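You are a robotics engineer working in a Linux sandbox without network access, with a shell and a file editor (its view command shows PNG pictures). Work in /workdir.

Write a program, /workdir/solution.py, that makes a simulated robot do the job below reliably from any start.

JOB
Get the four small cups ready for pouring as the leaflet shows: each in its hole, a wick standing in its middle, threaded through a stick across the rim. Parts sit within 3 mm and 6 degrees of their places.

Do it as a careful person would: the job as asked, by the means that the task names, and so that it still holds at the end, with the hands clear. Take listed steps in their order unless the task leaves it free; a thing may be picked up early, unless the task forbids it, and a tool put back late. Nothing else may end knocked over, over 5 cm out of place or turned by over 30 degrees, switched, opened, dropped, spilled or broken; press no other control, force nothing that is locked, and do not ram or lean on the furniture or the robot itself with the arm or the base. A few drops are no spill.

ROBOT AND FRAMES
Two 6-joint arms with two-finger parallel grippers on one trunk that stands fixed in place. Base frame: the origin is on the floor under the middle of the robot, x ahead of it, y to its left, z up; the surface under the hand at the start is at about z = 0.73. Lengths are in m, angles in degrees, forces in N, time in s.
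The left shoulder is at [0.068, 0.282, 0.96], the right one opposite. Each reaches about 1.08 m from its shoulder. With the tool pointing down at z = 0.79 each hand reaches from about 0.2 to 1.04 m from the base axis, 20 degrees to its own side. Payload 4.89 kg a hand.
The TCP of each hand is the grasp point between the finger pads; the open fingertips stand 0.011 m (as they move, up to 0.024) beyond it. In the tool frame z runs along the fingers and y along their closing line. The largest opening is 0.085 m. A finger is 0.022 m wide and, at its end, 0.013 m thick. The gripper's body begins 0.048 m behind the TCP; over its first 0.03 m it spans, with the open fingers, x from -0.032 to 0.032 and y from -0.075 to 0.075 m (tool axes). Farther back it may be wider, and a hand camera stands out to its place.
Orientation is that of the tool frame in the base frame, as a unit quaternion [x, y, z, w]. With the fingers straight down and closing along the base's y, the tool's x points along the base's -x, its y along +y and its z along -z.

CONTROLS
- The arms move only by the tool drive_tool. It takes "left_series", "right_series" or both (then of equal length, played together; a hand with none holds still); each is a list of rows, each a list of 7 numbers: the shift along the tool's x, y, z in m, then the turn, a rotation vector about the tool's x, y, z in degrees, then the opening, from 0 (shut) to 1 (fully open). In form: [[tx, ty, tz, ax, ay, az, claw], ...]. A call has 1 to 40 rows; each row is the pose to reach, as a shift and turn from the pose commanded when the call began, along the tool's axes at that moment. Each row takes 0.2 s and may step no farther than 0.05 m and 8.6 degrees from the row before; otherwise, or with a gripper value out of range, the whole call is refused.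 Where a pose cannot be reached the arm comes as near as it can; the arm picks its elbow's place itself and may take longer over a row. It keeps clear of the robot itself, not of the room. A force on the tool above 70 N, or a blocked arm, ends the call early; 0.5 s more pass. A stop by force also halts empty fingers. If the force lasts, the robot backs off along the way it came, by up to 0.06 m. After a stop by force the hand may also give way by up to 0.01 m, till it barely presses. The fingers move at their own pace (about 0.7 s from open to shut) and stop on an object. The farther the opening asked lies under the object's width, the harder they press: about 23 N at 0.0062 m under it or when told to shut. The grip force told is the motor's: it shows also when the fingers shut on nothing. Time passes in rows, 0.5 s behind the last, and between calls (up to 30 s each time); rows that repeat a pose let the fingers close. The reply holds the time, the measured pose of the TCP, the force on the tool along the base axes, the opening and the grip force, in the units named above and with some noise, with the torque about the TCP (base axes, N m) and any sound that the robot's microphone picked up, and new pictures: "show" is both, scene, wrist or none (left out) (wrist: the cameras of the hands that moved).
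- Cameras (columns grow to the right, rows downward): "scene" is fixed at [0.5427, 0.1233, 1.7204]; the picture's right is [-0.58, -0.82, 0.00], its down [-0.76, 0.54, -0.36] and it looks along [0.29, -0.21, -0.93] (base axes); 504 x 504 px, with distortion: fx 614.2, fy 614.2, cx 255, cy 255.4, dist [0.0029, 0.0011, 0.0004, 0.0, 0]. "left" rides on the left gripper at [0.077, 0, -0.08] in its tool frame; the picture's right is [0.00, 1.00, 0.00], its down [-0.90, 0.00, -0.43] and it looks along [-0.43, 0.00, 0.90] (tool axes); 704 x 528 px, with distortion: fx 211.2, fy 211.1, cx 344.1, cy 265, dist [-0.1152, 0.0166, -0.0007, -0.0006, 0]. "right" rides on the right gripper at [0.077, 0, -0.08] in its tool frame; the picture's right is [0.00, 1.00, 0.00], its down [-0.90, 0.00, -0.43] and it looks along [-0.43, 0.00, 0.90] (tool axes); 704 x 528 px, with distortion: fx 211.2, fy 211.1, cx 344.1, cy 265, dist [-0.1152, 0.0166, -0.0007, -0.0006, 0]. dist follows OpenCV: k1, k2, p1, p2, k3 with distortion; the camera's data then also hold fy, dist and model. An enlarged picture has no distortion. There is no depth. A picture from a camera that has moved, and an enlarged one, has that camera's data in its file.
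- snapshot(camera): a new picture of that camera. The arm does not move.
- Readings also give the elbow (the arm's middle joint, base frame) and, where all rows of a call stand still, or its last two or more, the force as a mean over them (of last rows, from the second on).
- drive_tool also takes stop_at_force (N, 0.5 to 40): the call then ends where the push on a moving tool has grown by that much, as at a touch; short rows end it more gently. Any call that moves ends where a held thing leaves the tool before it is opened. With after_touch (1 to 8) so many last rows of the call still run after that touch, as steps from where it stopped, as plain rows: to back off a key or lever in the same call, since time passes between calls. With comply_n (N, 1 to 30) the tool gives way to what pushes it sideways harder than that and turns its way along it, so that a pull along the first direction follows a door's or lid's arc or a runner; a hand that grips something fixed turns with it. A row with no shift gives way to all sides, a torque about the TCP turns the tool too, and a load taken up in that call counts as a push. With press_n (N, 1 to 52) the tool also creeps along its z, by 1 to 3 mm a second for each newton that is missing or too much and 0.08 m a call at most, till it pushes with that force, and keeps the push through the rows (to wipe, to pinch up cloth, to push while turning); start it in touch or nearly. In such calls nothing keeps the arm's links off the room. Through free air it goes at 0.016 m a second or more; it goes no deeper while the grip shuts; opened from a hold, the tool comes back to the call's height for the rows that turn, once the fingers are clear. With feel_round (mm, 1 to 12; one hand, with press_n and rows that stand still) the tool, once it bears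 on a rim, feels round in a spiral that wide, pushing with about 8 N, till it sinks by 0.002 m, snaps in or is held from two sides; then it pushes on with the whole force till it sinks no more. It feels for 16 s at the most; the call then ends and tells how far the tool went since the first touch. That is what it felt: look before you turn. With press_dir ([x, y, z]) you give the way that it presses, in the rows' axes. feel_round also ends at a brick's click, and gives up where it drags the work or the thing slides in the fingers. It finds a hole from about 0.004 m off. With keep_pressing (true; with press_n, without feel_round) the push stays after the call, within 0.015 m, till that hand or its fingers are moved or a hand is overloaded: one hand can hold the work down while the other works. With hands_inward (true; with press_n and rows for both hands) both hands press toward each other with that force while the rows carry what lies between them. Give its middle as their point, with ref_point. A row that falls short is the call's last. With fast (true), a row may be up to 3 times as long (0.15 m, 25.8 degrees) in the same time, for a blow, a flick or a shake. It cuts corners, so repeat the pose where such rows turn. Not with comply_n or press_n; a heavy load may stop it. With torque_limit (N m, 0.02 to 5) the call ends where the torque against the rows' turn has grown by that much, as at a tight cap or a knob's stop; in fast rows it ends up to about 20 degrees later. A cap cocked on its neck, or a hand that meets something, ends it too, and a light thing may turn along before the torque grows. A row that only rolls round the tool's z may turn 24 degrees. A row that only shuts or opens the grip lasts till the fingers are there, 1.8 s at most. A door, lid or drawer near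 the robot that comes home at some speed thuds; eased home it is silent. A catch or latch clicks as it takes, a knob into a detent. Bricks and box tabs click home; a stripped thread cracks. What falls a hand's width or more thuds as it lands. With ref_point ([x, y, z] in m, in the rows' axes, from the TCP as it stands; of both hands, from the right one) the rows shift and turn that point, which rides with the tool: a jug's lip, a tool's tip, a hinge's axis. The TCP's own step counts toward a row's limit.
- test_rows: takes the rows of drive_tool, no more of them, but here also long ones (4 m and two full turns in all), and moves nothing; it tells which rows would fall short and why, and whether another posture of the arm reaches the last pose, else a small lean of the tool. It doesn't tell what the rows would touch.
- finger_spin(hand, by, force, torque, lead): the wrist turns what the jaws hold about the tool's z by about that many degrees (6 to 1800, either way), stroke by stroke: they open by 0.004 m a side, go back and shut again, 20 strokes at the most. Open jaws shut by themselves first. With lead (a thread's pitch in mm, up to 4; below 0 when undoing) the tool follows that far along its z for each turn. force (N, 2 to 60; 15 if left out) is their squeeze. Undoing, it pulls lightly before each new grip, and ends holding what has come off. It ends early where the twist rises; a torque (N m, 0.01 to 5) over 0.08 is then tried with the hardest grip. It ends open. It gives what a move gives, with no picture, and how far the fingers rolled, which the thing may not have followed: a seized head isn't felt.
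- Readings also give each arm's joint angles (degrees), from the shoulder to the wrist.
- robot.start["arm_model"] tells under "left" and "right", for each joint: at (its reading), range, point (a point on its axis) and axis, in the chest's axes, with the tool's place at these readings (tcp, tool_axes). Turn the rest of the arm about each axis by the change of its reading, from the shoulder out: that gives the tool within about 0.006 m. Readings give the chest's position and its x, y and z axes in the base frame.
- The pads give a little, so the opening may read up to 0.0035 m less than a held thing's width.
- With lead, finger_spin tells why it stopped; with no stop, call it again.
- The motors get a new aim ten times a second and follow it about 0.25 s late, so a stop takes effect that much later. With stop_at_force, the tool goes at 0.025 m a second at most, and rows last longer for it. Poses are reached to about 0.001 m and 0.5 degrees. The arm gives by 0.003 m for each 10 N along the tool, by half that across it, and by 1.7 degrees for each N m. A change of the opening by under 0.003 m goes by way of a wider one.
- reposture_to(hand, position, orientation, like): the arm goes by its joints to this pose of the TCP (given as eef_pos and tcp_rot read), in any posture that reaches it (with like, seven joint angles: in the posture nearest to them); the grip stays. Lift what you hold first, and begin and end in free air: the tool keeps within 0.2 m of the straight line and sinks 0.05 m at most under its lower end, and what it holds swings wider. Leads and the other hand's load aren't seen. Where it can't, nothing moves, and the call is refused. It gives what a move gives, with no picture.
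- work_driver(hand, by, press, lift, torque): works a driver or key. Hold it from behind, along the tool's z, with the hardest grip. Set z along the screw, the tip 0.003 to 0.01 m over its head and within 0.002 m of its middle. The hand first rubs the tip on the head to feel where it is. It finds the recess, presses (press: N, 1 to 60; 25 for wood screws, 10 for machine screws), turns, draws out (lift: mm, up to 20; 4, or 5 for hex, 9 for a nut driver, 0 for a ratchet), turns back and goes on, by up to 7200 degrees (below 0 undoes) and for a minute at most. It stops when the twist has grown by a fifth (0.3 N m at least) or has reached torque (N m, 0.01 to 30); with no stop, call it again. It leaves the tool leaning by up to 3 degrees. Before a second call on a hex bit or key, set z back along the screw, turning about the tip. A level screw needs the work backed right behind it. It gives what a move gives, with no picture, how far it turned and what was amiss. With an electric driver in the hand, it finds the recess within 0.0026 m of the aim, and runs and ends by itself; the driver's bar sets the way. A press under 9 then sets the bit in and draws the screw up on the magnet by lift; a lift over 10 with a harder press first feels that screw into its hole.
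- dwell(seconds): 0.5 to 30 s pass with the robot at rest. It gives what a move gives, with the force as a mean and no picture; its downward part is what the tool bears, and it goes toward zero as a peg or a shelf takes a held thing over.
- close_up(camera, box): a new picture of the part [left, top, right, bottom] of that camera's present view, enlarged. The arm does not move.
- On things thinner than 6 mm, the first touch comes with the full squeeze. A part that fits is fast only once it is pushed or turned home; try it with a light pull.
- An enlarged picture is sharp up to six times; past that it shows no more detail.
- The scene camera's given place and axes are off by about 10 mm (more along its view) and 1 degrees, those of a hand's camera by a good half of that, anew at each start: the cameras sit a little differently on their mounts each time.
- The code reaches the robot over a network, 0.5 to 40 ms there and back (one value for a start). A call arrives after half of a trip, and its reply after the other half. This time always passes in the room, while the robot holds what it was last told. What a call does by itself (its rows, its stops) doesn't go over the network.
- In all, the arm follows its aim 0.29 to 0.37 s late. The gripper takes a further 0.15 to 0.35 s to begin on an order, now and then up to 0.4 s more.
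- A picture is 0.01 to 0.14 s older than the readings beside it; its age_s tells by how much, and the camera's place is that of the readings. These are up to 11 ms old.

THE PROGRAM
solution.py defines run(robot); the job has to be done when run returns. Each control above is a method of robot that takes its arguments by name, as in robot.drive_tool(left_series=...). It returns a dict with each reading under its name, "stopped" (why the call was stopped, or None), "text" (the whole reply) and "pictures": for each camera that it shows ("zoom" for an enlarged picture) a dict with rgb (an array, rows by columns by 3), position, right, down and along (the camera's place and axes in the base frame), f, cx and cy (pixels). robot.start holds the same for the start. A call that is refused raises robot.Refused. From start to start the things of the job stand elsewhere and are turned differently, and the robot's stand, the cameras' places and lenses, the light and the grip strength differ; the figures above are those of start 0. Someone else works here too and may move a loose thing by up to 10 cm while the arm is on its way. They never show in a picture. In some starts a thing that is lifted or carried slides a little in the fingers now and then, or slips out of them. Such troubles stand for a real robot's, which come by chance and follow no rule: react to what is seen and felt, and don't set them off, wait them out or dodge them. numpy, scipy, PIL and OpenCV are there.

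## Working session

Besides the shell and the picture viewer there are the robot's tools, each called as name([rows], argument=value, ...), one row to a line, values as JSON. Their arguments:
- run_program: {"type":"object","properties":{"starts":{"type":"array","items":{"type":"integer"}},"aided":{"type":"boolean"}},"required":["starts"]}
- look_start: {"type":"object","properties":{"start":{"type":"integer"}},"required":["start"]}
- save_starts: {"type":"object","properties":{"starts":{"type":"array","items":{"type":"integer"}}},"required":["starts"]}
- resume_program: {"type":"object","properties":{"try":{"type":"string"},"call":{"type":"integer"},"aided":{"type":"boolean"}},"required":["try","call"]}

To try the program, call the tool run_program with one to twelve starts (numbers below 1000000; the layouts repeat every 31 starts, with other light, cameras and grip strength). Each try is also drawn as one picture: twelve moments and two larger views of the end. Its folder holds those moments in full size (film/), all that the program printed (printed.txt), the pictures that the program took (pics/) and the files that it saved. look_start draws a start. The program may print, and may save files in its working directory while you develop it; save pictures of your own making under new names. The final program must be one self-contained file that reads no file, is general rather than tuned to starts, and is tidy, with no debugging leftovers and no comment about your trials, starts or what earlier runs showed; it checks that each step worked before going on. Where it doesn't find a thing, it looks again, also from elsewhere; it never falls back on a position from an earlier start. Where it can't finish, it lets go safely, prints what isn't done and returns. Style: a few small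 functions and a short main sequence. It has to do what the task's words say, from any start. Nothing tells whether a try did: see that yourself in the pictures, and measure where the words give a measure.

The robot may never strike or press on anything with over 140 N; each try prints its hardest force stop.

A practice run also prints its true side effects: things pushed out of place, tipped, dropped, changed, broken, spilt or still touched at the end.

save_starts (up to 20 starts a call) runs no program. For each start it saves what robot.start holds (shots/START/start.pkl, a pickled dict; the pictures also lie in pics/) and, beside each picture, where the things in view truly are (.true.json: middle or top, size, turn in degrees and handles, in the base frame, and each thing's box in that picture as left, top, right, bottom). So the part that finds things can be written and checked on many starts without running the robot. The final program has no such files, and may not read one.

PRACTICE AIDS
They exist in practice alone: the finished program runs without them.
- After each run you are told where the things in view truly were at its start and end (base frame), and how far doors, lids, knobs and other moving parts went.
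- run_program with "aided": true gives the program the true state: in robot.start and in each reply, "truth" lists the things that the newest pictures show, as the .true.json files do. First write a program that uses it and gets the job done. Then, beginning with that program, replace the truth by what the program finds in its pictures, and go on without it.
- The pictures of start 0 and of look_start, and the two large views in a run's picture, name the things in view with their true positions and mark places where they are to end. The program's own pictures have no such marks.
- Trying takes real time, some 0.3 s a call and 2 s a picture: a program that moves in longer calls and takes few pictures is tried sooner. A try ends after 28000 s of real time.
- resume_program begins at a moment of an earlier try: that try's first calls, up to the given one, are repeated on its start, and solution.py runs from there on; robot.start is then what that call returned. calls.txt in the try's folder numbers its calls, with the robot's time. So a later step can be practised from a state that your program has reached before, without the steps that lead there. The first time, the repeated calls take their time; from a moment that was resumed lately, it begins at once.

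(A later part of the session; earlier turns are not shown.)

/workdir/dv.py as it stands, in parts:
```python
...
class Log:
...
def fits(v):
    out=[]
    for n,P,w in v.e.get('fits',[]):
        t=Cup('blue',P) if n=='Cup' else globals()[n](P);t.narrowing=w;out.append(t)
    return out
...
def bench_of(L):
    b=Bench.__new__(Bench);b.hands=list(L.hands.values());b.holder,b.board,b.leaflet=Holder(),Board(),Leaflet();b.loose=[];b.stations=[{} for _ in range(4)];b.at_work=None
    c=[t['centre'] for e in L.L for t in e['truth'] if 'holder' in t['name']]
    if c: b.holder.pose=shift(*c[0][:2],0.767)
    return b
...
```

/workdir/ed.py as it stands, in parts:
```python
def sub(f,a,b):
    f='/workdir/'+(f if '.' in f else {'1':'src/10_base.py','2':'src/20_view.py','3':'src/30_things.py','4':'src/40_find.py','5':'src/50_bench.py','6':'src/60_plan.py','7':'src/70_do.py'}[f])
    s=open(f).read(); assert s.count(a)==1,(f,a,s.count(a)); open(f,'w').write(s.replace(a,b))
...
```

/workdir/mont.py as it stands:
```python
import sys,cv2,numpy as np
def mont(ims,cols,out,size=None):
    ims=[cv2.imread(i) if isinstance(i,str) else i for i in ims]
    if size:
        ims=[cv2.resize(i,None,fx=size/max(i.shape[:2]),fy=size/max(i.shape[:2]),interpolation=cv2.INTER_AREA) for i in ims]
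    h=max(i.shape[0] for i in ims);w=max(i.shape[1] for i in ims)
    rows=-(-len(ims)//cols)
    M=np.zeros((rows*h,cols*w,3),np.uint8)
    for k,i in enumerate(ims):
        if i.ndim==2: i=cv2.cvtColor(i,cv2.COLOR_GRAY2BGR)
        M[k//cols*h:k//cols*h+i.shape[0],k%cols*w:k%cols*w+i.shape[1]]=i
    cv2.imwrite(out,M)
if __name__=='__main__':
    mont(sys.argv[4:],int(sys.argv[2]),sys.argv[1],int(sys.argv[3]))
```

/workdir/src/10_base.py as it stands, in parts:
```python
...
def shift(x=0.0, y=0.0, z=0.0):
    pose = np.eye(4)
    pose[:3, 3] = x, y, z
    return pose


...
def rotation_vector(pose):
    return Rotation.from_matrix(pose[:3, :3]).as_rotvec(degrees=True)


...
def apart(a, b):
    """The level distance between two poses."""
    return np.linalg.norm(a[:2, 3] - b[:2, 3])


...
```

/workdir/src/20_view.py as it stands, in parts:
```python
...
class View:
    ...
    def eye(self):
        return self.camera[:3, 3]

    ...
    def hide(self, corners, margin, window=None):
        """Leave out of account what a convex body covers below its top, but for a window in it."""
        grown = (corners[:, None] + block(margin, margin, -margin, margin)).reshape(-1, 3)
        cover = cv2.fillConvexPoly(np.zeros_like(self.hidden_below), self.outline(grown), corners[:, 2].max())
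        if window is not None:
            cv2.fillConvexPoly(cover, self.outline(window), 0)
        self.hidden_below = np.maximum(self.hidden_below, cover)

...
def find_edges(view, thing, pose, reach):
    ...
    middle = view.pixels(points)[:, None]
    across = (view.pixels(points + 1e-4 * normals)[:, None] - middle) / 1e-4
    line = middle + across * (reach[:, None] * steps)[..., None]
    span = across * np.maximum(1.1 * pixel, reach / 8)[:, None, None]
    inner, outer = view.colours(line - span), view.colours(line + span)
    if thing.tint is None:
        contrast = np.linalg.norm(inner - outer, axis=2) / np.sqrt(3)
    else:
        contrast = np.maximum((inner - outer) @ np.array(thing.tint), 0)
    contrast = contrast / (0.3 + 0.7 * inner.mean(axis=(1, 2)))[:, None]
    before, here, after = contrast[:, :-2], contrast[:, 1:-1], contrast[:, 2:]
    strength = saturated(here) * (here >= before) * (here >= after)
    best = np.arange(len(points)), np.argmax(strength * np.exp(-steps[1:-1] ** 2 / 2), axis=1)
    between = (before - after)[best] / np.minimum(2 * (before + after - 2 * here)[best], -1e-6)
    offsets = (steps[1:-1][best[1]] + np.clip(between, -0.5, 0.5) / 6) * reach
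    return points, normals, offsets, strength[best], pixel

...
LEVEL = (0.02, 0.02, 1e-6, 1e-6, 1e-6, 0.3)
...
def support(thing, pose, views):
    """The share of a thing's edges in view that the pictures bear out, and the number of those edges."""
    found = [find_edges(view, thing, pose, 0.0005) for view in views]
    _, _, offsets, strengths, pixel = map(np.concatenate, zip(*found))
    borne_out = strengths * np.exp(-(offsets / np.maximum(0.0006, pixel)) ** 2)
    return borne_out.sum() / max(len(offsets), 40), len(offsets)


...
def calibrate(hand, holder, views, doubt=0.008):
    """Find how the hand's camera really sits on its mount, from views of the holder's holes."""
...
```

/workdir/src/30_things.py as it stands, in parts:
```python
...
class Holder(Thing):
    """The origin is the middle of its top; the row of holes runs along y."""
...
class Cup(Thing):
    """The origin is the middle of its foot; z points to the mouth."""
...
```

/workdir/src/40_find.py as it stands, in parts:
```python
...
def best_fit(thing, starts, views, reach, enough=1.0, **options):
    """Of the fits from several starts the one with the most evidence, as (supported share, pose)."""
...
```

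```bash
cd /workdir && cat dev.py build.sh ed.py ev.sh lg.sh dv.py tp.py; ls runs; df -h . | tail -1; nproc; free -g
```

```text
# ================================================================ development wrapper
import pickle, time, traceback
np.set_printoptions(precision=1, suppress=True, linewidth=200)
_run = run
MOST_SETBACKS = 4
DEV = dict(log=[], truth=[], bench=None, t0=time.time(), calls=0)
def pp(T): return '(%.1f %.1f %.1f y%.1f t%.1f)' % (*T[:3, 3] * 1000, heading(T[:3, 0]), angle_between(T[:3, 2], UP))
def true_of(thing):
    key = {Cup: 'paper cup', Wick: 'wick', Stick: 'stick', Holder: 'holder', Board: 'board', Leaflet: 'leaflet'}[type(thing)]
    c = apply(thing.pose, {Cup: 0.031, Wick: 0.045, Holder: -0.014}.get(type(thing), 0) * UP)
    T = [t for t in DEV['truth'] if key in t['name']]
    if not T: return ''
    t = min(T, key=lambda t: np.linalg.norm(c - t['centre']))
    return 'err %s true y%s t%s' % ((c - t['centre']) * 1000, t['yaw'], t['tilt'])
class Spy:
    def __init__(s, robot): s.robot = robot
    def __getattr__(s, k): return getattr(s.robot, k)
    def close_up(s, **k):
        s.last = s.robot.close_up(**k)
        DEV['now'] = s.last.get('truth', [])
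        DEV['truth'] = DEV['now'] + ([t for t in DEV['truth'] if not any(u['name'] == t['name'] and np.linalg.norm(np.subtract(u['centre'], t['centre'])) < 0.002 for u in DEV['now'])] if DEV.get('keep') else [])
        return s.last
    def drive_tool(s, **k):
        r = s.robot.drive_tool(**k); DEV['calls'] += 1; DEV['clock'] = r['clock']
        DEV['n'] = DEV.get('n', 0) + 1
        if r['stopped'] and 'changed by as much' not in str(r['stopped']):
            side = 'left' if 'left_series' in k else 'right'
            print('      stop:', str(r['stopped'])[:90], np.array(r[side + '_eef_pos']) * 1000, r[side + '_wrist_force'])
        if r['stopped']: DEV['touch'] = DEV['calls']
        extra = [l for l in r['text'].splitlines() if 'sound' in l.lower() or 'short' in l.lower() or 'reach' in l.lower()]
        if extra: print('      text:', ' | '.join(extra)[:200])
        return r
_photo = Hand.photograph
def photograph(s, points):
    v = _photo(s, points); DEV['calls'] += 1
    p = dict(s.robot.last['pictures']['zoom']); p['jpg'] = cv2.imencode('.png', p.pop('rgb'))[1]
    v.index = len(DEV['log'])
    DEV['log'].append(dict(side=s.side, pic=p, tool=v.tool, width=s.width, truth=DEV['now'], mount=s.mount_error, call=DEV['calls'], name=''))
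    return v
Hand.photograph = photograph
def traced(name, before=None, after=None):
    f = globals()[name]
    def g(*a, **k):
        if before: before(*a, **k)
        t = time.process_time(); r = f(*a, **k); DEV['dt'] = time.process_time() - t
        if after: after(r, *a, **k)
        return r
    globals()[name] = g
def _bf(r, thing, *a, **k): DEV['share'] = r[0]; DEV.setdefault('shares', []).append(r[0])
traced('best_fit', after=_bf)
def _rel(r, bench, thing, views, *a, **k):
    if not hasattr(views[0], 'index'): return
    held = any(h.load is thing for h in bench.hands)
    h = views[0].hand
    extra = ''
    if held:
        d = inverse(views[0].tool) @ thing.pose
        extra = ' in-hand change %s %s w%.1f' % ((d - h.load_in_tool)[:3, 3] * 1000, rotation_vector(d @ inverse(h.load_in_tool)), h.width * 1000)
    print('    see', 'held' if held else '', thing.name, [v.index for v in views], r, '/'.join('%.2f' % x for x in DEV.pop('shares')[-2:]), pp(thing.pose), true_of(thing) + extra)
    for v in views: DEV['log'][v.index].setdefault('fits', []).append((type(thing).__name__, thing.pose, getattr(thing, 'narrowing', 1)))
traced('relocate', after=_rel)
traced('relocate_at', after=_rel)
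traced('find_level', after=lambda r, thing, *a, **k: print('  level', type(thing).__name__, '%.2f' % r[0], pp(r[1])))
traced('find_holder', after=lambda r, b, *a: print('  holder %.2f' % DEV['share'], pp(b.holder.pose)))
traced('calibrate', after=lambda r, h, H, V, *a: print('  cal', h.side, pp(r), '%.2f' % support(H, r, V)[0], h.mount_error[:3, 3] * 1000, rotation_vector(h.mount_error)))
def _stock(r, b, views, area):
    print('  stock %.0fs' % DEV['dt'], 'views', views[0].index, 'call', DEV['calls'], 'missing', [b.missing(k) for k in KINDS])
    DEV['keep'] = False; DEV.pop('shares', 0)
traced('take_stock', after=_stock)
def _admit(b, things):
    for t in things:
        if not any(coincide(t, o) for o in b.things): print('    found', t.name, pp(t.pose), true_of(t))
traced('admit', before=_admit)
traced('sweep', before=lambda *a, **k: DEV.update(keep=True))
def _plan(p, b, kind):
    if p is None: print('  plan none %.0fs' % DEV['dt']); return
    if not p.thing.examined: return
    g = p.grip
    if isinstance(p, Drag): print('  DRAG', p.hand.side, pp(p.thing.pose), '->', pp(p.goal), yaw_and_lean(p.start), 'call', DEV['calls']); return
    y, l = yaw_and_lean(p.start @ g.tool); y2, l2 = yaw_and_lean(p.goal @ g.tool)
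    print('  plan %.0fs c%.1f' % (DEV['dt'], p.cost), p.hand.side, p.thing.name, '->', p.station if p.station is not None else pp(p.goal), 'grip', g.tool[:3, 3] * 1000, 'open %.0f' % (g.opening * 1000), 'yaw/lean %.0f %.0f -> %.0f %.0f' % (y, np.linalg.norm(l), y2, np.linalg.norm(l2)), 'call', DEV['calls'])
traced('next_plan', after=_plan)
traced('pick', after=lambda r, b, p: print('    picked w%.1f f%.1f' % (p.hand.width * 1000, p.hand.reply[p.hand.side + '_gripper_force']), 'vs plan', (inverse(p.hand.load_in_tool) - p.grip.tool)[:3, 3] * 1000) if r else print('    MOVED before the pick'))
def _aim(r, *a): DEV['aim'] = r
traced('aim', after=_aim)
traced('release', before=lambda b, h: print('    release at', (h.pose - DEV.get('aim', h.pose))[:3, 3] * 1000, 'touch' if DEV.get('touch') == DEV['calls'] else 'no touch', 'call', DEV['calls']))
traced('sits_right', after=lambda r, b, t, i, tol: print('  => %s %d %s' % (t.name, i, r), (t.middle - b.place_for(Cup, i)[:3, 3])[:2] * 1000, 'new' if tol < 0.0028 else 'old'))
def run(robot):
    try:
        _run(Spy(robot))
    except Exception:
        traceback.print_exc(); print(traceback.format_exc())
    pickle.dump(DEV['log'], open('log.pkl', 'wb'))
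    print('real %.0f cpu %.0f clock %.0f calls %d pictures %d' % (time.time() - DEV['t0'], time.process_time(), DEV['clock'], DEV['calls'], len(DEV['log'])))
#!/bin/bash
cd /workdir
if [ "$1" = final ]; then cat src/*.py > solution.py; else cat src/*.py dev.py $1 > solution.py; fi
python3 -c "import solution" && wc -l solution.py
def sub(f,a,b):
    f='/workdir/'+(f if '.' in f else {'1':'src/10_base.py','2':'src/20_view.py','3':'src/30_things.py','4':'src/40_find.py','5':'src/50_bench.py','6':'src/60_plan.py','7':'src/70_do.py'}[f])
    s=open(f).read(); assert s.count(a)==1,(f,a,s.count(a)); open(f,'w').write(s.replace(a,b))
def between(f,a,b,new):
    f='/workdir/'+(f if '.' in f else {'1':'src/10_base.py','2':'src/20_view.py','3':'src/30_things.py','4':'src/40_find.py','5':'src/50_bench.py','6':'src/60_plan.py','7':'src/70_do.py'}[f])
    s=open(f).read(); assert s.count(a)==1,(f,a,s.count(a)); i=s.index(a); j=s.index(b,i+1) if b else len(s); open(f,'w').write(s[:i]+new+s[j:])
#!/bin/bash
# only the events out of the ordinary
for r in "$@"; do echo "== $r"; grep -n "stop:\|text:\|False\|Looking\|Giving\|MOVED\|DRAG\|stock\|none\|Not done\|Error\|-> (\|^real" runs/$r/printed.txt | sed 's/ in-hand change/ ih/; s/; the commanded pose is now the//; s/stopped in row/row/' | cut -c1-175; done
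#!/bin/bash
# short log: drop routine good lines
grep -v "see  holder\|True \[.*old$" runs/$1/printed.txt | sed 's/ in-hand change/ ih/; s/ true y[-0-9.]* / /' | cut -c1-${2:-170}
import glob,pickle,time,sys
exec(compile(''.join(open(f).read() for f in sorted(glob.glob('/workdir/src/*.py'))),'src','exec'))
from mont import mont
np.set_printoptions(precision=2,suppress=True,linewidth=170)
class FH:
    def __init__(s,side): s.side=side;s.sign=np.sign(SHOULDERS[side][1]);s.mount_error=np.eye(4);s.calibrated=True;s.width=0.085;s.load=None;s.wall=-np.inf
    reaches=Hand.reaches;facing=Hand.facing
class Log:
    def __init__(s,run):
        s.L=pickle.load(open(glob.glob(f'/workdir/runs/{run}/log.pkl')[0],'rb'));s.hands={k:FH(k) for k in('left','right')}
        for e in s.L: s.hands[e['side']].mount_error=e['mount']
    def __len__(s): return len(s.L)
    def __getitem__(s,k):
        if isinstance(k,slice): return [s[i] for i in range(*k.indices(len(s.L)))]
        e=s.L[k];h=s.hands[e['side']];h.width=e['width'];p=dict(e['pic']);p['rgb']=cv2.imdecode(p['jpg'],1)
        v=View(p,h,e['tool']);v.e=e;v.rgb=p['rgb'];v.index=k;return v
def fits(v):
    out=[]
    for n,P,w in v.e.get('fits',[]):
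        t=Cup('blue',P) if n=='Cup' else globals()[n](P);t.narrowing=w;out.append(t)
    return out
def draw(v,things=None,s=1,crop=False,mask=True):
    things=fits(v) if things is None else things
    im=cv2.resize(v.rgb[:,:,::-1],None,fx=s,fy=s,interpolation=cv2.INTER_CUBIC).copy();A=[]
    if mask:
        for c in cv2.findContours(v.clear,cv2.RETR_LIST,cv2.CHAIN_APPROX_SIMPLE)[0]: cv2.polylines(im,[(c*s).astype(np.int32)],True,(255,255,0),1)
    for t in things:
        P=apply(t.pose,t.edges(apply(inverse(t.pose),v.eye))[0]);U=(v.pixels(P)+.5)*s-.5;A.append(U)
        for u in U:
            if abs(u).max()<1e4: cv2.circle(im,tuple(int(round(a*16)) for a in u),18,(255,0,0),-1,cv2.LINE_AA,4)
    if crop and A:
        A=np.vstack(A);a=np.clip(A.min(0)-25,0,None).astype(int);b=np.clip(A.max(0)+25,30,None).astype(int);c=im[a[1]:b[1],a[0]:b[0]]
        if c.size: im=c.copy()
    cv2.putText(im,str(v.index),(5,25),0,0.9,(255,0,255),2)
    return im
def pp(T): return '%.1f %.1f %.1f yaw %.2f tilt %.1f'%(*T[:3,3]*1000,heading(T[:3,0]),angle_between(T[:3,2],UP))
def bench_of(L):
    b=Bench.__new__(Bench);b.hands=list(L.hands.values());b.holder,b.board,b.leaflet=Holder(),Board(),Leaflet();b.loose=[];b.stations=[{} for _ in range(4)];b.at_work=None
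    c=[t['centre'] for e in L.L for t in e['truth'] if 'holder' in t['name']]
    if c: b.holder.pose=shift(*c[0][:2],0.767)
    return b
def sweeps(L,k,k2=None):
    k2=k+9 if k2 is None else k2
    return [dict(above=L[a:a+3],slanting=L[a+3:a+6]) for a in(k,k2)]
if __name__=='__main__':
    L=Log(sys.argv[1]);ks=[int(k) for a in sys.argv[4:] for k in (range(*map(int,a.split(':'))) if ':' in a else [a])]
    mont([draw(L[k]) for k in ks],int(sys.argv[2]),'/workdir/v/a.png',int(sys.argv[3]))
from dv import *
import json
def layout(i,seed=0):
    T={}
    for c in ['scene','left','right']:
        for t in json.load(open(f'shots/{i}/pics/000_{c}.true.json'))['things']: T[(t['name'],tuple(t['centre']))]=t
    T=list(T.values())
    b=Bench.__new__(Bench);b.hands=[FH('left'),FH('right')];b.stations=[{} for _ in range(4)];b.at_work=None;b.failed_grips=[];b.loose=[]
    h=[t for t in T if 'holder' in t['name']][0]['centre']
    b.holder=Holder(shift(*h[:2],0.767));b.board=Board(shift(h[0]+0.048,h[1]-0.015,0.739))
    b.hands[1].wall=h[1]-ROOM_TO_THE_RIGHT
    l=[t for t in T if 'leaflet' in t['name']]
    b.leaflet=Leaflet(shift(h[0]+0.235,h[1]+0.02,0.733)) if not l else Leaflet(shift(*l[0]['centre'][:2],0.733)@turn(z=l[0]['yaw']+90)@shift(x=-0.098))
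    cols=list(np.random.RandomState(i+seed).permutation(CUP_ORDER))
    for t in T:
        if 'paper cup' in t['name']: th=Cup(str(cols.pop()));c=0.031
        elif 'wick' in t['name']: th=Wick();c=0.045
        elif 'stick' in t['name']: th=Stick();c=0
        else: continue
        P=[shift(*t['centre'])@turn(*t['tilt']*np.array([np.cos(a),np.sin(a),0]))@turn(z=t['yaw'])@shift(z=-c) for a in np.radians(np.arange(0,360,3))]
        def score(p):
            B=apply(p,th.hull);s=abs(B[:,2].min()-t['foot_top_z'][0])+abs(B[:,2].max()-t['foot_top_z'][1]) if 'foot_top_z' in t and c==0 else 0
            return s+2*max(-b.over_ground(B),0)+abs(np.ptp(B[:,2])-t['size'][2])*(c==0)*0
        th.pose=min(P,key=score);th.examined=True;th.t=t;let_rest(b,th);b.loose.append(th)
    return b
def play(i,b=None):
    b=b or layout(i);out=[];t0=time.time()
    n=[sum(isinstance(t,k) for t in b.loose) for k in KINDS]
    for k,m in zip(KINDS,n):
        for _ in range(12):
            if 4-len(b.lacking(k))>=min(m,4-len(b.lacking(KINDS[max(KINDS.index(k)-1,0)])) if k is not Cup else m): break
            if k is not Cup:
                for j in b.lacking(KINDS[KINDS.index(k)-1]):
                    kk=KINDS[KINDS.index(k)-1];x=Cup(CUP_ORDER[j]) if kk is Cup else Wick();x.pose=b.place_for(kk,j);b.stations[j][kk]=x
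            p=next_plan(b,k)
            if p is None: out.append('NONE(%s)'%[(pp(t.pose)) for t in b.loose if isinstance(t,k)]);break
            if isinstance(p,Drag):
                w=(p.end-p.start)[:3,3];s=p.thing;out.append('DRAG(%s t%d %s %.0f)'%(p.hand.side[0],angle_between(s.pose[:3,2],UP),(w[:2]*1000).round(),wrapped(heading(p.goal[:3,0])-heading(s.pose[:3,0]))))
                s.pose=p.goal;s.drags+=1;continue
            ROOM=leeway(b,p.hand,p.thing,p.start,p.grip)
            p.thing.pose=p.goal;let_rest(b,p.thing) if p.station is None else 0
            out.append('%s%s%s:%.1f'%(type(p.thing).__name__[0],p.hand.side[0],'REL(%s)'%pp(p.goal) if p.station is None else p.station,p.cost)+('/%.1f'%(1000*ROOM) if k is Stick else ''))
            if p.station is not None: b.loose.remove(p.thing);b.stations[p.station][k]=p.thing
    print(i,n,'%.0fs'%(time.time()-t0),' '.join(out),flush=True)
if __name__=='__main__':
    for i in map(int,sys.argv[1:]): play(i)
004_start18
005_start22
006_start22
007_start0
007_start10
007_start17
007_start6
008_start17
008_start6
009_start22
009_start6
010_start22
010_start6
011_start0
011_start17
011_start19
011_start22
012_start22
012_start6
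013_start2
013_start3
013_start4
013_start5
014_start22
014_start53
015_start12
015_start7
016_start14
016_start8
017_start14
017_start8
018_start0
018_start17
018_start29
018_start4
019_start17
019_start48
020_start17
020_start48
021_start32
021_start38
021_start39
021_start42
021_start49
021_start51
021_start57
021_start61
/dev/vda        252G  1.9G   80G   3% /
2
               total        used        free      shared  buff/cache   available
Mem:               3           0           3           0           0           3
Swap:              0           0           0
```

```bash
cd /workdir && cp -r src src_v5 && ./ev.sh 021_start38 | head -50; python3 dv.py 021_start38 3 520 0 57 58 59 60 89
```

```text
== 021_start38
22:  stock 22s views 9 call 63 missing [0, 0, 0]
26:      stop: row 3 (right hand): the held thing left the tool [845.1 -45.2 801.5] [0.1, -0.3, 0.2]
27:      stop: row 5 (right hand): the held thing left the tool [845.  -45.5 822. ] [0.0, -0.1, -0.1]
28:Looking again: the right hand was stopped: row 5 (right hand): the held thing left the tool measured one.
45:  stock 33s views 32 call 122 missing [0, 0, 0]
54:    see  holder [57, 58] False 0.40 (736.5 -4.8 766.9 y-0.1 t0.0) err [-0.5  0.2 -0.1] true y-90.0 t0
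55:Looking again: the holder is not where it was.
56:    see  holder [59, 60] False 0.35 (736.5 -4.8 766.9 y-0.1 t0.0) err [-0.5  0.2 -0.1] true y-90.0 t0
57:Looking again: the holder is not where it was.
58:    see  holder [61, 62] False 0.34 (736.5 -4.8 766.9 y-0.1 t0.0) err [-0.5  0.2 -0.1] true y-90.0 t0
59:Looking again: the holder is not where it was.
78:  stock 37s views 65 call 209 missing [0, 0, 0]
82:      stop: row 10 (left hand): the held thing left the tool [844.9 120.2 801.2] [-0.8, 0.7, 1.5]
86:    see  holder [89] False 0.27 (736.3 -5.0 766.9 y-0.2 t0.0) err [-0.7  0.  -0.1] true y-90.0 t0
88:    see  holder [90, 91] False 0.40 (736.3 -5.0 766.9 y-0.2 t0.0) err [-0.7  0.  -0.1] true y-90.0 t0
89:Giving up: the holder is not where it was.
90:Not done: the wick at the orange cup's hole.
91:Not done: the stick at the orange cup's hole.
92:Not done: the cup at the green cup's hole.
93:Not done: the wick at the green cup's hole.
94:Not done: the stick at the green cup's hole.
95:Not done: the cup at the blue cup's hole.
96:Not done: the wick at the blue cup's hole.
97:Not done: the stick at the blue cup's hole.
98:Not done: the cup at the yellow cup's hole.
99:Not done: the wick at the yellow cup's hole.
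100:Not done: the stick at the yellow cup's hole.
101:real 673 cpu 113 clock 420 calls 238 pictures 92
```

View /workdir/v/a.png

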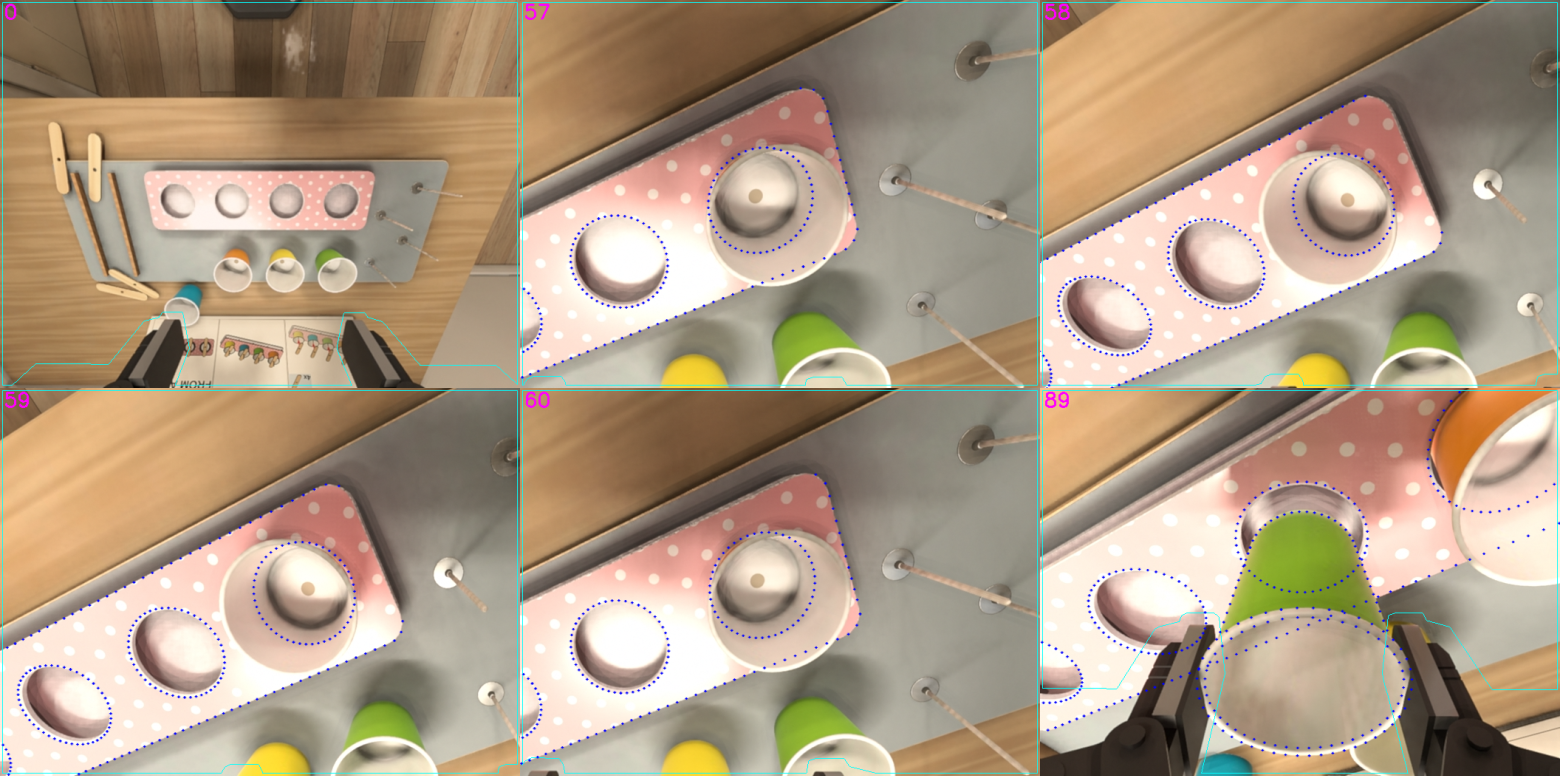

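```bash
cd /workdir && ls -la runs/*/log.pkl && cat > t24.py <<'E'
from dv import *
import re
def cases(run):
    L=Log(run);out=[]
    for l in open(f'runs/{run}/printed.txt'):
        m=re.match(r'\s+see  holder \[([\d, ]+)\]',l)
        if m:
            ks=[int(k) for k in m.group(1).split(',')]
            vs=[L[k] for k in ks];P=[p for n,p,w in vs[0].e['fits'] if n=='Holder'][0]
            b=bench_of(L);b.holder.pose=P
            for v in vs:
                for t in fits(v):
                    if isinstance(t,Cup): v.hide(t.body,0.001)
                    if isinstance(t,Stick): v.hide(t.body,0.001)
            out.append((vs,P))
    return out[::max(1,len(out)//8)]
for run in sys.argv[1:]:
    C=cases(run);print(run,len(C))
    for tint in [(1,-.8,0),(1,-.65,0),(1,-.5,0),(1,-.3,0),(1,0,0),None]:
        H=Holder();H.tint=tint
        good=[];bad=[];err=[]
        for vs,P in C:
            s,p=best_fit(H,[P],vs,0.003,slack=LEVEL);good.append(s);err.append(np.linalg.norm((p-P)[:2,3])*1000)
            bad.append(max(best_fit(H,[shift(*d,0)@P],vs,0.003,slack=LEVEL)[0] for d in [(0.015,0),(0,0.02),(-0.012,0.012),(-0.03,-0.03)]))
        print('  ',tint,'good %.2f..%.2f'%(min(good),max(good)),'bad %.2f'%max(bad),'err %.2f'%max(err))
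E
python3 t24.py 021_start38 014_start22 014_start53 012_start6 019_start48 019_start17 2>&1 | tail -50
```

```text
-rw-r--r-- 1 agent agent 25572425 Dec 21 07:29 runs/005_start22/log.pkl
-rw-r--r-- 1 agent agent  8894184 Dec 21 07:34 runs/006_start22/log.pkl
-rw-r--r-- 1 agent agent 13338368 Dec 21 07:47 runs/007_start0/log.pkl
-rw-r--r-- 1 agent agent 13338368 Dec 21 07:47 runs/007_start10/log.pkl
-rw-r--r-- 1 agent agent 13338368 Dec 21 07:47 runs/007_start17/log.pkl
-rw-r--r-- 1 agent agent 13338368 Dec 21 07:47 runs/007_start6/log.pkl
-rw-r--r-- 1 agent agent  8829894 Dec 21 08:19 runs/008_start17/log.pkl
-rw-r--r-- 1 agent agent  9023181 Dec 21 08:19 runs/008_start6/log.pkl
-rw-r--r-- 1 agent agent  6479220 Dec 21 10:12 runs/012_start22/log.pkl
-rw-r--r-- 1 agent agent  2706081 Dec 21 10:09 runs/012_start6/log.pkl
-rw-r--r-- 1 agent agent 11192779 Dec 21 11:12 runs/014_start22/log.pkl
-rw-r--r-- 1 agent agent 11222264 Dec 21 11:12 runs/014_start53/log.pkl
-rw-r--r-- 1 agent agent 17619174 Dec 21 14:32 runs/019_start17/log.pkl
-rw-r--r-- 1 agent agent  2247597 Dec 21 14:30 runs/019_start48/log.pkl
-rw-r--r-- 1 agent agent 39180490 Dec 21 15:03 runs/021_start38/log.pkl
021_start38 7
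   (1, -0.8, 0) good 0.25..0.53 bad 0.54 err 0.74
   (1, -0.65, 0) good 0.26..0.53 bad 0.25 err 1.74
   (1, -0.5, 0) good 0.26..0.53 bad 0.32 err 1.91
   (1, -0.3, 0) good 0.25..0.54 bad 0.25 err 1.88
   (1, 0, 0) good 0.26..0.53 bad 0.26 err 1.58
   None good 0.37..0.55 bad 0.33 err 1.82
014_start22 0
Traceback (most recent call last):
  File "/workdir/t24.py", line 25, in <module>
    print('  ',tint,'good %.2f..%.2f'%(min(good),max(good)),'bad %.2f'%max(bad),'err %.2f'%max(err))
                                       ~~~^^^^^^
ValueError: min() iterable argument is empty
```

```bash
cd /workdir && grep -h "see  holder" runs/018*/printed.txt runs/021*/printed.txt | awk '{for(i=1;i<=NF;i++) if($i=="True"||$i=="False") print FILENAME, $(i+1)}' | sed 's/.*\///' | sort -n | awk '{a[NR]=$1} END{print NR; for(k=1;k<=20;k++) printf "%s ", a[int(k*NR/20)]; print ""; for(k=1;k<=30;k++) printf "%s ", a[k]}'; echo; for r in runs/018* runs/021*; do echo $r $(grep "see  holder" $r/printed.txt | awk '{for(i=1;i<=NF;i++) if($i=="True"||$i=="False") print $(i+1)}' | sed 's/.*\///' | sort -n | head -4 | tr '\n' ' ') $(grep "^  holder\|^  cal" $r/printed.txt | sed 's/ *(.*) / /' | cut -c1-18 | tr '\n' ' '); done; grep -c . runs/021_start38/printed.txt; grep "holder" runs/021_start38/printed.txt
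```

```text
294
- - - - - - - - - - - - - - - - - - - - 
- - - - - - - - - - - - - - - - - - - - - - - - - - - - - - 
runs/018_start0 0.54 0.54 0.65 0.65 holder 0.57 (785 cal left 0.63 [- cal right 0.65 [
runs/018_start17 0.51 0.55 0.55 0.56 holder 0.64 (780 cal left 0.66 [- cal right 0.68 [
runs/018_start29 0.69 0.71 0.72 0.75 holder 0.82 (741 cal left 0.77 [ cal right 0.76 [
runs/018_start4 0.56 0.60 0.61 0.62 holder 0.67 (789 cal left 0.64 [- cal right 0.61 [
runs/021_start32 0.51 0.65 0.66 0.68 holder 0.60 (729 cal left 0.69 [- cal right 0.64 [
runs/021_start38 0.27 0.34 0.35 0.40 holder 0.49 (740 cal left 0.48 [- cal right 0.60 [
runs/021_start39 0.58 0.61 0.63 0.65 holder 0.58 (735 cal left 0.69 [ cal right 0.69 [
runs/021_start42 0.61 0.65 0.71 0.76 holder 0.69 (786 cal left 0.77 [- cal right 0.79 [
runs/021_start49 0.56 0.74 0.74 0.74 holder 0.70 (735 cal left 0.74 [7 cal right 0.73 [
runs/021_start51 0.35 0.40 0.48 0.50 holder 0.37 (786 cal left 0.52 [ cal right 0.71 [
runs/021_start57 0.50 0.53 0.56 0.61 holder 0.55 (740 cal left 0.65 [ cal right 0.50 [
runs/021_start61 0.70 0.70 0.71 0.71 holder 0.69 (779 cal left 0.74 [- cal right 0.77 [
101
  holder 0.49 (740.5 -1.1 767.0 y0.1 t0.0)
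    see  holder [56] True 0.53 (736.5 -4.8 766.9 y-0.1 t0.0) err [-0.5  0.2 -0.1] true y-90.0 t0
    see  holder [57, 58] False 0.40 (736.5 -4.8 766.9 y-0.1 t0.0) err [-0.5  0.2 -0.1] true y-90.0 t0
Looking again: the holder is not where it was.
    see  holder [59, 60] False 0.35 (736.5 -4.8 766.9 y-0.1 t0.0) err [-0.5  0.2 -0.1] true y-90.0 t0
Looking again: the holder is not where it was.
    see  holder [61, 62] False 0.34 (736.5 -4.8 766.9 y-0.1 t0.0) err [-0.5  0.2 -0.1] true y-90.0 t0
Looking again: the holder is not where it was.
    see  holder [63, 64] True 0.41 (736.3 -5.0 766.9 y-0.2 t0.0) err [-0.7  0.  -0.1] true y-90.0 t0
    see  holder [89] False 0.27 (736.3 -5.0 766.9 y-0.2 t0.0) err [-0.7  0.  -0.1] true y-90.0 t0
    see  holder [90, 91] False 0.40 (736.3 -5.0 766.9 y-0.2 t0.0) err [-0.7  0.  -0.1] true y-90.0 t0
Giving up: the holder is not where it was.
```

```bash
cd /workdir && python3 - <<'E'
from ed import *
sub('2',"contrast = np.maximum((inner - outer) @ np.array(thing.tint), 0)","contrast = np.max((inner - outer) @ np.atleast_2d(thing.tint).T, axis=2, initial=0)")
E
cat > t24.py <<'E'
from dv import *
import re
def cases(run):
    L=Log(run);out=[]
    c=[t['centre'] for e in L.L for t in e['truth'] if 'holder' in t['name']][0]
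    for l in open(f'runs/{run}/printed.txt'):
        m=re.match(r'\s+see  holder \[([\d, ]+)\]',l)
        if m:
            ks=[int(k) for k in m.group(1).split(',')]
            vs=[L[k] for k in ks];P=[p for n,p,w in vs[0].e['fits'] if n=='Holder'][0]
            for v in vs:
                for t in v.e['truth']:
                    if 'paper cup' in t['name'] and t['tilt']<10: v.hide(Cup('blue',shift(*t['centre'])@shift(z=-0.031)).body,0.002)
            out.append((vs,P))
    return L,np.array(c),out[::max(1,len(out)//8)]
for run in sys.argv[1:]:
    L,c,C=cases(run);print(run,len(C))
    for tint in [(1,-.8,0),((1,-.8,0),(0,.15,0)),((1,-.8,0),(0,.3,0)),((1,-.8,0),(0,.5,0)),((1,-.8,0),(0,.8,0))]:
        H=Holder();H.tint=tint
        good=[];bad=[];err=[]
        for vs,P in C:
            s,p=best_fit(H,[P],vs,0.003,slack=LEVEL);good.append(s);err.append((p[:2,3]-c[:2])*1000)
            bad+=[s for d in [(0.015,0),(0,0.02),(-0.012,0.012),(-0.03,-0.03)] for s,q in [best_fit(H,[shift(*d,0)@P],vs,0.003,slack=LEVEL)] if apart(q,p)>0.003]
        print('  ',tint,'good %.2f..%.2f'%(min(good),max(good)),'bad %.2f'%max(bad+[0]),'err',np.mean(err,0),np.ptp(err,axis=0))
        for side,ks in(('left',range(1,5)),('right',range(5,9))):
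            h=L.hands[side];keep=h.mount_error;h.mount_error=np.eye(4);h.calibrated=False;vs=[L[k] for k in ks];H.pose=shift(c[0]+.003,c[1]+.003,0.767)
            p=calibrate(h,H,vs);print('       cal',side,'%.2f'%support(H,p,vs)[0],(p[:3,3]-[*c[:2],0.767])*1000,h.mount_error[:3,3]*1000,rotation_vector(h.mount_error));h.mount_error=keep;h.calibrated=True
E
python3 t24.py 021_start38 019_start17 2>&1 | tail -50
```

```text
021_start38 7
   (1, -0.8, 0) good 0.26..0.53 bad 0.24 err [-0.49 -0.03] [0.35 0.5 ]
       cal left 0.48 [-0.27  0.13 -0.11] [-1.12 -3.3  -5.44] [-0.18 -0.38 -0.03]
       cal right 0.60 [ 0.    0.02 -0.14] [4.21 0.25 9.32] [ 0.04  0.95 -0.13]
   ((1, -0.8, 0), (0, 0.15, 0)) good 0.26..0.54 bad 0.25 err [-0.34 -0.05] [1.43 0.52]
       cal left 0.49 [-0.32  0.15 -0.1 ] [-1.02 -3.38 -5.5 ] [-0.2  -0.4  -0.01]
       cal right 0.60 [ 0.01  0.   -0.12] [4.22 0.26 9.3 ] [ 0.04  0.94 -0.13]
   ((1, -0.8, 0), (0, 0.3, 0)) good 0.29..0.55 bad 0.29 err [-0.38 -0.08] [1.36 0.6 ]
       cal left 0.51 [-0.36  0.17 -0.09] [-1.   -3.4  -5.56] [-0.2  -0.41  0.01]
       cal right 0.62 [ 0.02  0.01 -0.07] [4.16 0.28 9.24] [ 0.04  0.96 -0.13]
   ((1, -0.8, 0), (0, 0.5, 0)) good 0.31..0.56 bad 0.33 err [-0.45 -0.14] [1.4  0.62]
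       cal left 0.55 [-0.38  0.23 -0.05] [-1.   -3.35 -5.57] [-0.2  -0.4   0.03]
       cal right 0.64 [-0.02 -0.04  0.02] [4.14 0.42 9.26] [ 0.06  0.95 -0.12]
   ((1, -0.8, 0), (0, 0.8, 0)) good 0.31..0.58 bad 0.35 err [-0.41 -0.17] [1.62 0.8 ]
       cal left 0.56 [-0.42  0.22 -0.04] [-0.92 -3.33 -5.59] [-0.19 -0.42  0.04]
       cal right 0.66 [-0.03 -0.05  0.03] [4.18 0.49 9.37] [ 0.09  0.93 -0.11]
019_start17 0
Traceback (most recent call last):
  File "/workdir/t24.py", line 24, in <module>
    print('  ',tint,'good %.2f..%.2f'%(min(good),max(good)),'bad %.2f'%max(bad+[0]),'err',np.mean(err,0),np.ptp(err,axis=0))
                                       ~~~^^^^^^
ValueError: min() iterable argument is empty
```

```bash
cd /workdir && python3 - <<'E'
from ed import *
sub('2',"contrast = np.max((inner - outer) @ np.atleast_2d(thing.tint).T, axis=2, initial=0)","contrast = np.maximum((inner - outer) @ np.array(thing.tint), 0)")
E
./ev.sh 021_start39 | cut -c1-260; grep -n "other arm" runs/*/printed.txt | cut -c1-400 | head; grep -n -B6 -A3 "other arm" runs/021_start39/printed.txt | cut -c1-330 | head -40
```

```text
== 021_start39
22:  stock 23s views 9 call 63 missing [0, 0, 0]
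37:      stop: row 10 (left hand): the held thing left the tool [843.  119.2 919.1] [0.0, -0.1, -0.2]
38:Looking again: the left hand was stopped: row 10 (left hand): the held thing left the tool measured one.
56:  stock 129s views 41 call 154 missing [0, 0, 1]
58:  stock 9s views 61 call 179 missing [0, 0, 0]
62:      stop: row 10 (left hand): the held thing left the tool [843.8 117.6 800.7] [0.5, 0.2, 0.4]
63:      stop: row 3 (left hand): the held thing left the tool  [843.7 117.7 799.4] [-0.1, -0.4, -0.5]
75:      stop: row 10 (right hand): the held thing left the tool; the commanded pose is now th [ 887.6 -147.9  801.4] [-0.3, -0.6, 0.4]
87:      stop: row 10 (left hand): the held thing left the tool [845.3  37.3 800.4] [0.3, 0.5, -0.5]
131:  => wick 1 False [-1.7  1.9] new
146:      stop: row 10 (left hand): the held thing left the tool [763.4 196.2 945.3] [-0.2, -0.2, -0.9]
147:Looking again: the left hand was stopped: row 10 (left hand): the held thing left the tool measured one.
172:  stock 23s views 123 call 407 missing [0, 0, 0]
202:      text: left hand out of reach, approached as far as the arm can: row 7 (row 7: the arm would meet the other arm; short by 0.005 m and 8.0 degrees)
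203:      text: left hand out of reach, approached as far as the arm can: row 1 (row 1: the arm would meet the other arm; short by 0.004 m and 1.0 degrees)
205:      text: left hand out of reach, approached as far as the arm can: row 1 (row 1: the arm would meet the other arm; short by 0.033 m and 8.0 degrees)
206:      text: left hand out of reach, approached as far as the arm can: row 1 (row 1: the arm would meet the other arm; short by 0.034 m and 8.0 degrees)
207:      text: left hand out of reach, approached as far as the arm can: row 1 (row 1: the arm would meet the other arm; short by 0.034 m and 8.0 degrees)
208:      text: left hand out of reach, approached as far as the arm can: row 1 (row 1: the arm would meet the other arm; short by 0.035 m and 8.0 degrees)
209:      text: left hand out of reach, approached as far as the arm can: row 1 (row 1: the arm would meet the other arm; short by 0.032 m and 8.0 degrees)
210:      text: left hand out of reach, approached as far as the arm can: row 1 (row 1: the arm would meet the other arm; short by 0.033 m and 8.0 degrees)
211:      text: left hand out of reach, approached as far as the arm can: row 1 (row 1: the arm would meet the other arm; short by 0.004 m and 1.0 degrees)
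212:      text: left hand out of reach, approached as far as the arm can: row 4 (row 4: the arm would meet the other arm; short by 0.004 m and 0.0 degrees)
213:      text: left hand out of reach, approached as far as the arm can: row 1 (row 1: the arm would meet the other arm; short by 0.038 m and 7.0 degrees)
214:Looking again: a move of the left hand was refused: row 1 steps farther than a row can; nothing moved.
240:  stock 12s views 162 call 518 missing [0, 0, 0]
246:      stop: row 6 (left hand): the held thing left the tool  [ 659.4 -204.4  890.3] [-1.6, -1.6, -0.1]
247:Looking again: the left hand was stopped: row 6 (left hand): the held thing left the tool measured one.
273:  stock 25s views 186 call 578 missing [0, 0, 0]
279:      stop: row 6 (right hand): the held thing left the tool [775.2  64.9 892. ] [0.2, -0.1, 0.4]
280:Giving up: the right hand was stopped: row 6 (right hand): the held thing left the tool measured one.
281:Not done: the stick at the green cup's hole.
282:Not done: the stick at the blue cup's hole.
283:Not done: the stick at the yellow cup's hole.
284:real 1614 cpu 269 clock 1077 calls 600 pictures 203
runs/021_start39/printed.txt:202:      text: left hand out of reach, approached as far as the arm can: row 7 (row 7: the arm would meet the other arm; short by 0.005 m and 8.0 degrees)
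runs/021_start39/printed.txt:203:      text: left hand out of reach, approached as far as the arm can: row 1 (row 1: the arm would meet the other arm; short by 0.004 m and 1.0 degrees)
runs/021_start39/printed.txt:205:      text: left hand out of reach, approached as far as the arm can: row 1 (row 1: the arm would meet the other arm; short by 0.033 m and 8.0 degrees)
runs/021_start39/printed.txt:206:      text: left hand out of reach, approached as far as the arm can: row 1 (row 1: the arm would meet the other arm; short by 0.034 m and 8.0 degrees)
runs/021_start39/printed.txt:207:      text: left hand out of reach, approached as far as the arm can: row 1 (row 1: the arm would meet the other arm; short by 0.034 m and 8.0 degrees)
runs/021_start39/printed.txt:208:      text: left hand out of reach, approached as far as the arm can: row 1 (row 1: the arm would meet the other arm; short by 0.035 m and 8.0 degrees)
runs/021_start39/printed.txt:209:      text: left hand out of reach, approached as far as the arm can: row 1 (row 1: the arm would meet the other arm; short by 0.032 m and 8.0 degrees)
runs/021_start39/printed.txt:210:      text: left hand out of reach, approached as far as the arm can: row 1 (row 1: the arm would meet the other arm; short by 0.033 m and 8.0 degrees)
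runs/021_start39/printed.txt:211:      text: left hand out of reach, approached as far as the arm can: row 1 (row 1: the arm would meet the other arm; short by 0.004 m and 1.0 degrees)
runs/021_start39/printed.txt:212:      text: left hand out of reach, approached as far as the arm can: row 4 (row 4: the arm would meet the other arm; short by 0.004 m and 0.0 degrees)
196-    see  wick [149, 150] True 0.79 (736.7 120.4 752.3 y-30.5 t0.0) err [-0.3 -0.6  0.3] true y-4.0 t0
197-  => orange cup 0 True [0.  0.5] old
198-  => wick 0 True [-0.1  1.2] old
199-  => stick 0 True [0.6 1.8] new
200-    see  stick [151, 152] True 0.92 (666.2 -279.8 736.4 y79.5 t15.5) err [0.2 0.2 0.4] true y79.0 t17
201-  plan 1s c2.5 left stick -> 1 grip [-7.5  0.  24. ] open 23 yaw/lean -100 19 -> 0 8 call 463
202:      text: left hand out of reach, approached as far as the arm can: row 7 (row 7: the arm would meet the other arm; short by 0.005 m and 8.0 degrees)
203:      text: left hand out of reach, approached as far as the arm can: row 1 (row 1: the arm would meet the other arm; short by 0.004 m and 1.0 degrees)
204-    see  stick [153] True 0.90 (666.0 -279.6 737.0 y79.5 t15.5) err [-0.   0.4  1. ] true y79.0 t17
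205:      text: left hand out of reach, approached as far as the arm can: row 1 (row 1: the arm would meet the other arm; short by 0.033 m and 8.0 degrees)
206:      text: left hand out of reach, approached as far as the arm can: row 1 (row 1: the arm would meet the other arm; short by 0.034 m and 8.0 degrees)
207:      text: left hand out of reach, approached as far as the arm can: row 1 (row 1: the arm would meet the other arm; short by 0.034 m and 8.0 degrees)
208:      text: left hand out of reach, approached as far as the arm can: row 1 (row 1: the arm would meet the other arm; short by 0.035 m and 8.0 degrees)
209:      text: left hand out of reach, approached as far as the arm can: row 1 (row 1: the arm would meet the other arm; short by 0.032 m and 8.0 degrees)
210:      text: left hand out of reach, approached as far as the arm can: row 1 (row 1: the arm would meet the other arm; short by 0.033 m and 8.0 degrees)
211:      text: left hand out of reach, approached as far as the arm can: row 1 (row 1: the arm would meet the other arm; short by 0.004 m and 1.0 degrees)
212:      text: left hand out of reach, approached as far as the arm can: row 4 (row 4: the arm would meet the other arm; short by 0.004 m and 0.0 degrees)
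213:      text: left hand out of reach, approached as far as the arm can: row 1 (row 1: the arm would meet the other arm; short by 0.038 m and 7.0 degrees)
214-Looking again: a move of the left hand was refused: row 1 steps farther than a row can; nothing moved.
215-    see  holder [154, 155] True 0.77 (736.3 -5.3 767.2 y-0.3 t0.0) err [-0.7 -0.3  0.2] true y-90.0 t0
216-    see  stick [154, 155] True 0.74/0.79 (736.6 121.1 810.8 y-0.6 t0.0) err [ 0.6  0.1 -0.2] true y180.0 t0
```

```bash
cd /workdir && sed -n '140,147p;241,247p;274,280p' runs/021_start39/printed.txt | cut -c1-250; echo; grep -h "held thing left" runs/01[3-8]*/printed.txt runs/021*/printed.txt | wc -l; for r in runs/01[3-8]* runs/021*; do echo $r picks $(grep -c "picked" $r/printed.txt) lost $(grep -c "Looking.*left the tool\|Giving.*left the tool\|not in the fingers" $r/printed.txt); done
```

```text
    see  green cup [112, 113] True 0.61/0.63 (736.1 36.7 747.3 y-30.1 t0.0) err [ 0.1 -0.3  0.3] true y47.0 t0
    see  wick [112, 113] True 0.69 (736.0 36.8 752.3 y-30.2 t0.0) err [-0.  -0.2  0.3] true y-12.0 t0
  => green cup 1 True [-0.6  0.4] old
  => wick 1 True [-0.7  0.5] new
  plan 0s c0.5 left wick -> 0 grip [ 0.  0. 90.] open 18 yaw/lean -15 0 -> -30 0 call 349
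    see  wick [114] True 0.89 (763.1 197.1 739.3 y0.0 t0.0) err [0.1 0.1 0.3] true y0.0 t0
      stop: stopped in row 10 (left hand): the held thing left the tool; the commanded pose is now the [763.4 196.2 945.3] [-0.2, -0.2, -0.9]
Looking again: the left hand was stopped: stopped in row 10 (left hand): the held thing left the tool; the commanded pose is now the measured one.
    see  stick [174, 175] True 0.92 (666.5 -279.9 736.3 y79.5 t15.1) err [0.5 0.1 0.3] true y79.0 t17
  plan 1s c2.5 left stick -> 1 grip [-20.    0.   22.4] open 28 yaw/lean -101 15 -> -0 0 call 523
    see  stick [176] True 0.91 (665.9 -279.4 736.7 y79.3 t15.1) err [-0.1  0.6  0.7] true y79.0 t17
    picked w17.7 f24.1 vs plan [-0.1 -0.1  0.3]
    see held stick [177] True 0.89 (633.8 -272.8 860.0 y-101.1 t15.5) err [-0.2 -1.8 -2. ] true y79.0 t17 in-hand change [-2.4  0.1  2.2] [-0.7 -0.7  0.2] w17.7
      stop: stopped in row 6 (left hand): the held thing left the tool; the commanded pose is now the  [ 659.4 -204.4  890.3] [-1.6, -1.6, -0.1]
Looking again: the left hand was stopped: stopped in row 6 (left hand): the held thing left the tool; the commanded pose is now the measured one.
    see  stick [198, 199] True 0.91 (649.2 -322.3 732.4 y-66.7 t1.8) err [-0.8 -0.3  0.4] true y113.0 t180
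  plan 0s c2.4 right stick -> 1 grip [-7.6  0.  23.7] open 28 yaw/lean -67 8 -> -0 8 call 582
    see  stick [200] True 0.93 (649.6 -322.2 731.7 y-67.3 t0.0) err [-0.4 -0.2 -0.3] true y113.0 t180
    picked w18.2 f21.2 vs plan [-1.   0.   0.1]
    see held stick [201] True 0.88 (645.9 -324.5 860.3 y-67.2 t0.4) err [-0.1 -0.5 -0.7] true y113.0 t179 in-hand change [-1.3 -0.   1. ] [ 0.3 -0.3  0.4] w18.2
      stop: stopped in row 6 (right hand): the held thing left the tool; the commanded pose is now the [775.2  64.9 892. ] [0.2, -0.1, 0.4]
Giving up: the right hand was stopped: stopped in row 6 (right hand): the held thing left the tool; the commanded pose is now the measured one.

107
runs/013_start2 picks 14 lost 2
runs/013_start3 picks 13 lost 0
runs/013_start4 picks 13 lost 4
runs/013_start5 picks 14 lost 0
runs/014_start22 picks 0 lost 0
runs/014_start53 picks 0 lost 0
runs/015_start12 picks 8 lost 0
runs/015_start7 picks 8 lost 0
runs/016_start14 picks 17 lost 10
runs/016_start8 picks 10 lost 1
runs/017_start14 picks 18 lost 0
runs/017_start8 picks 10 lost 1
runs/018_start0 picks 12 lost 0
runs/018_start17 picks 14 lost 2
runs/018_start29 picks 13 lost 0
runs/018_start4 picks 12 lost 0
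runs/021_start32 picks 12 lost 0
runs/021_start38 picks 2 lost 1
runs/021_start39 picks 12 lost 4
runs/021_start42 picks 11 lost 0
runs/021_start49 picks 12 lost 0
runs/021_start51 picks 15 lost 1
runs/021_start57 picks 13 lost 2
runs/021_start61 picks 13 lost 2
```

```bash
cd /workdir && ls runs/021_start39 runs/021_start39/* | head -40; tail -5 runs/021_start39/calls.txt
```

```text
runs/021_start39/calls.txt
runs/021_start39/film.png
runs/021_start39/printed.txt
runs/021_start39/solution.py

runs/021_start39:
calls.txt
film.png
printed.txt
solution.py
596 1068.5 s drive_tool
597 1069.8 s drive_tool
598 1071.4 s drive_tool
599 1072.8 s drive_tool
600 1076.9 s drive_tool
```

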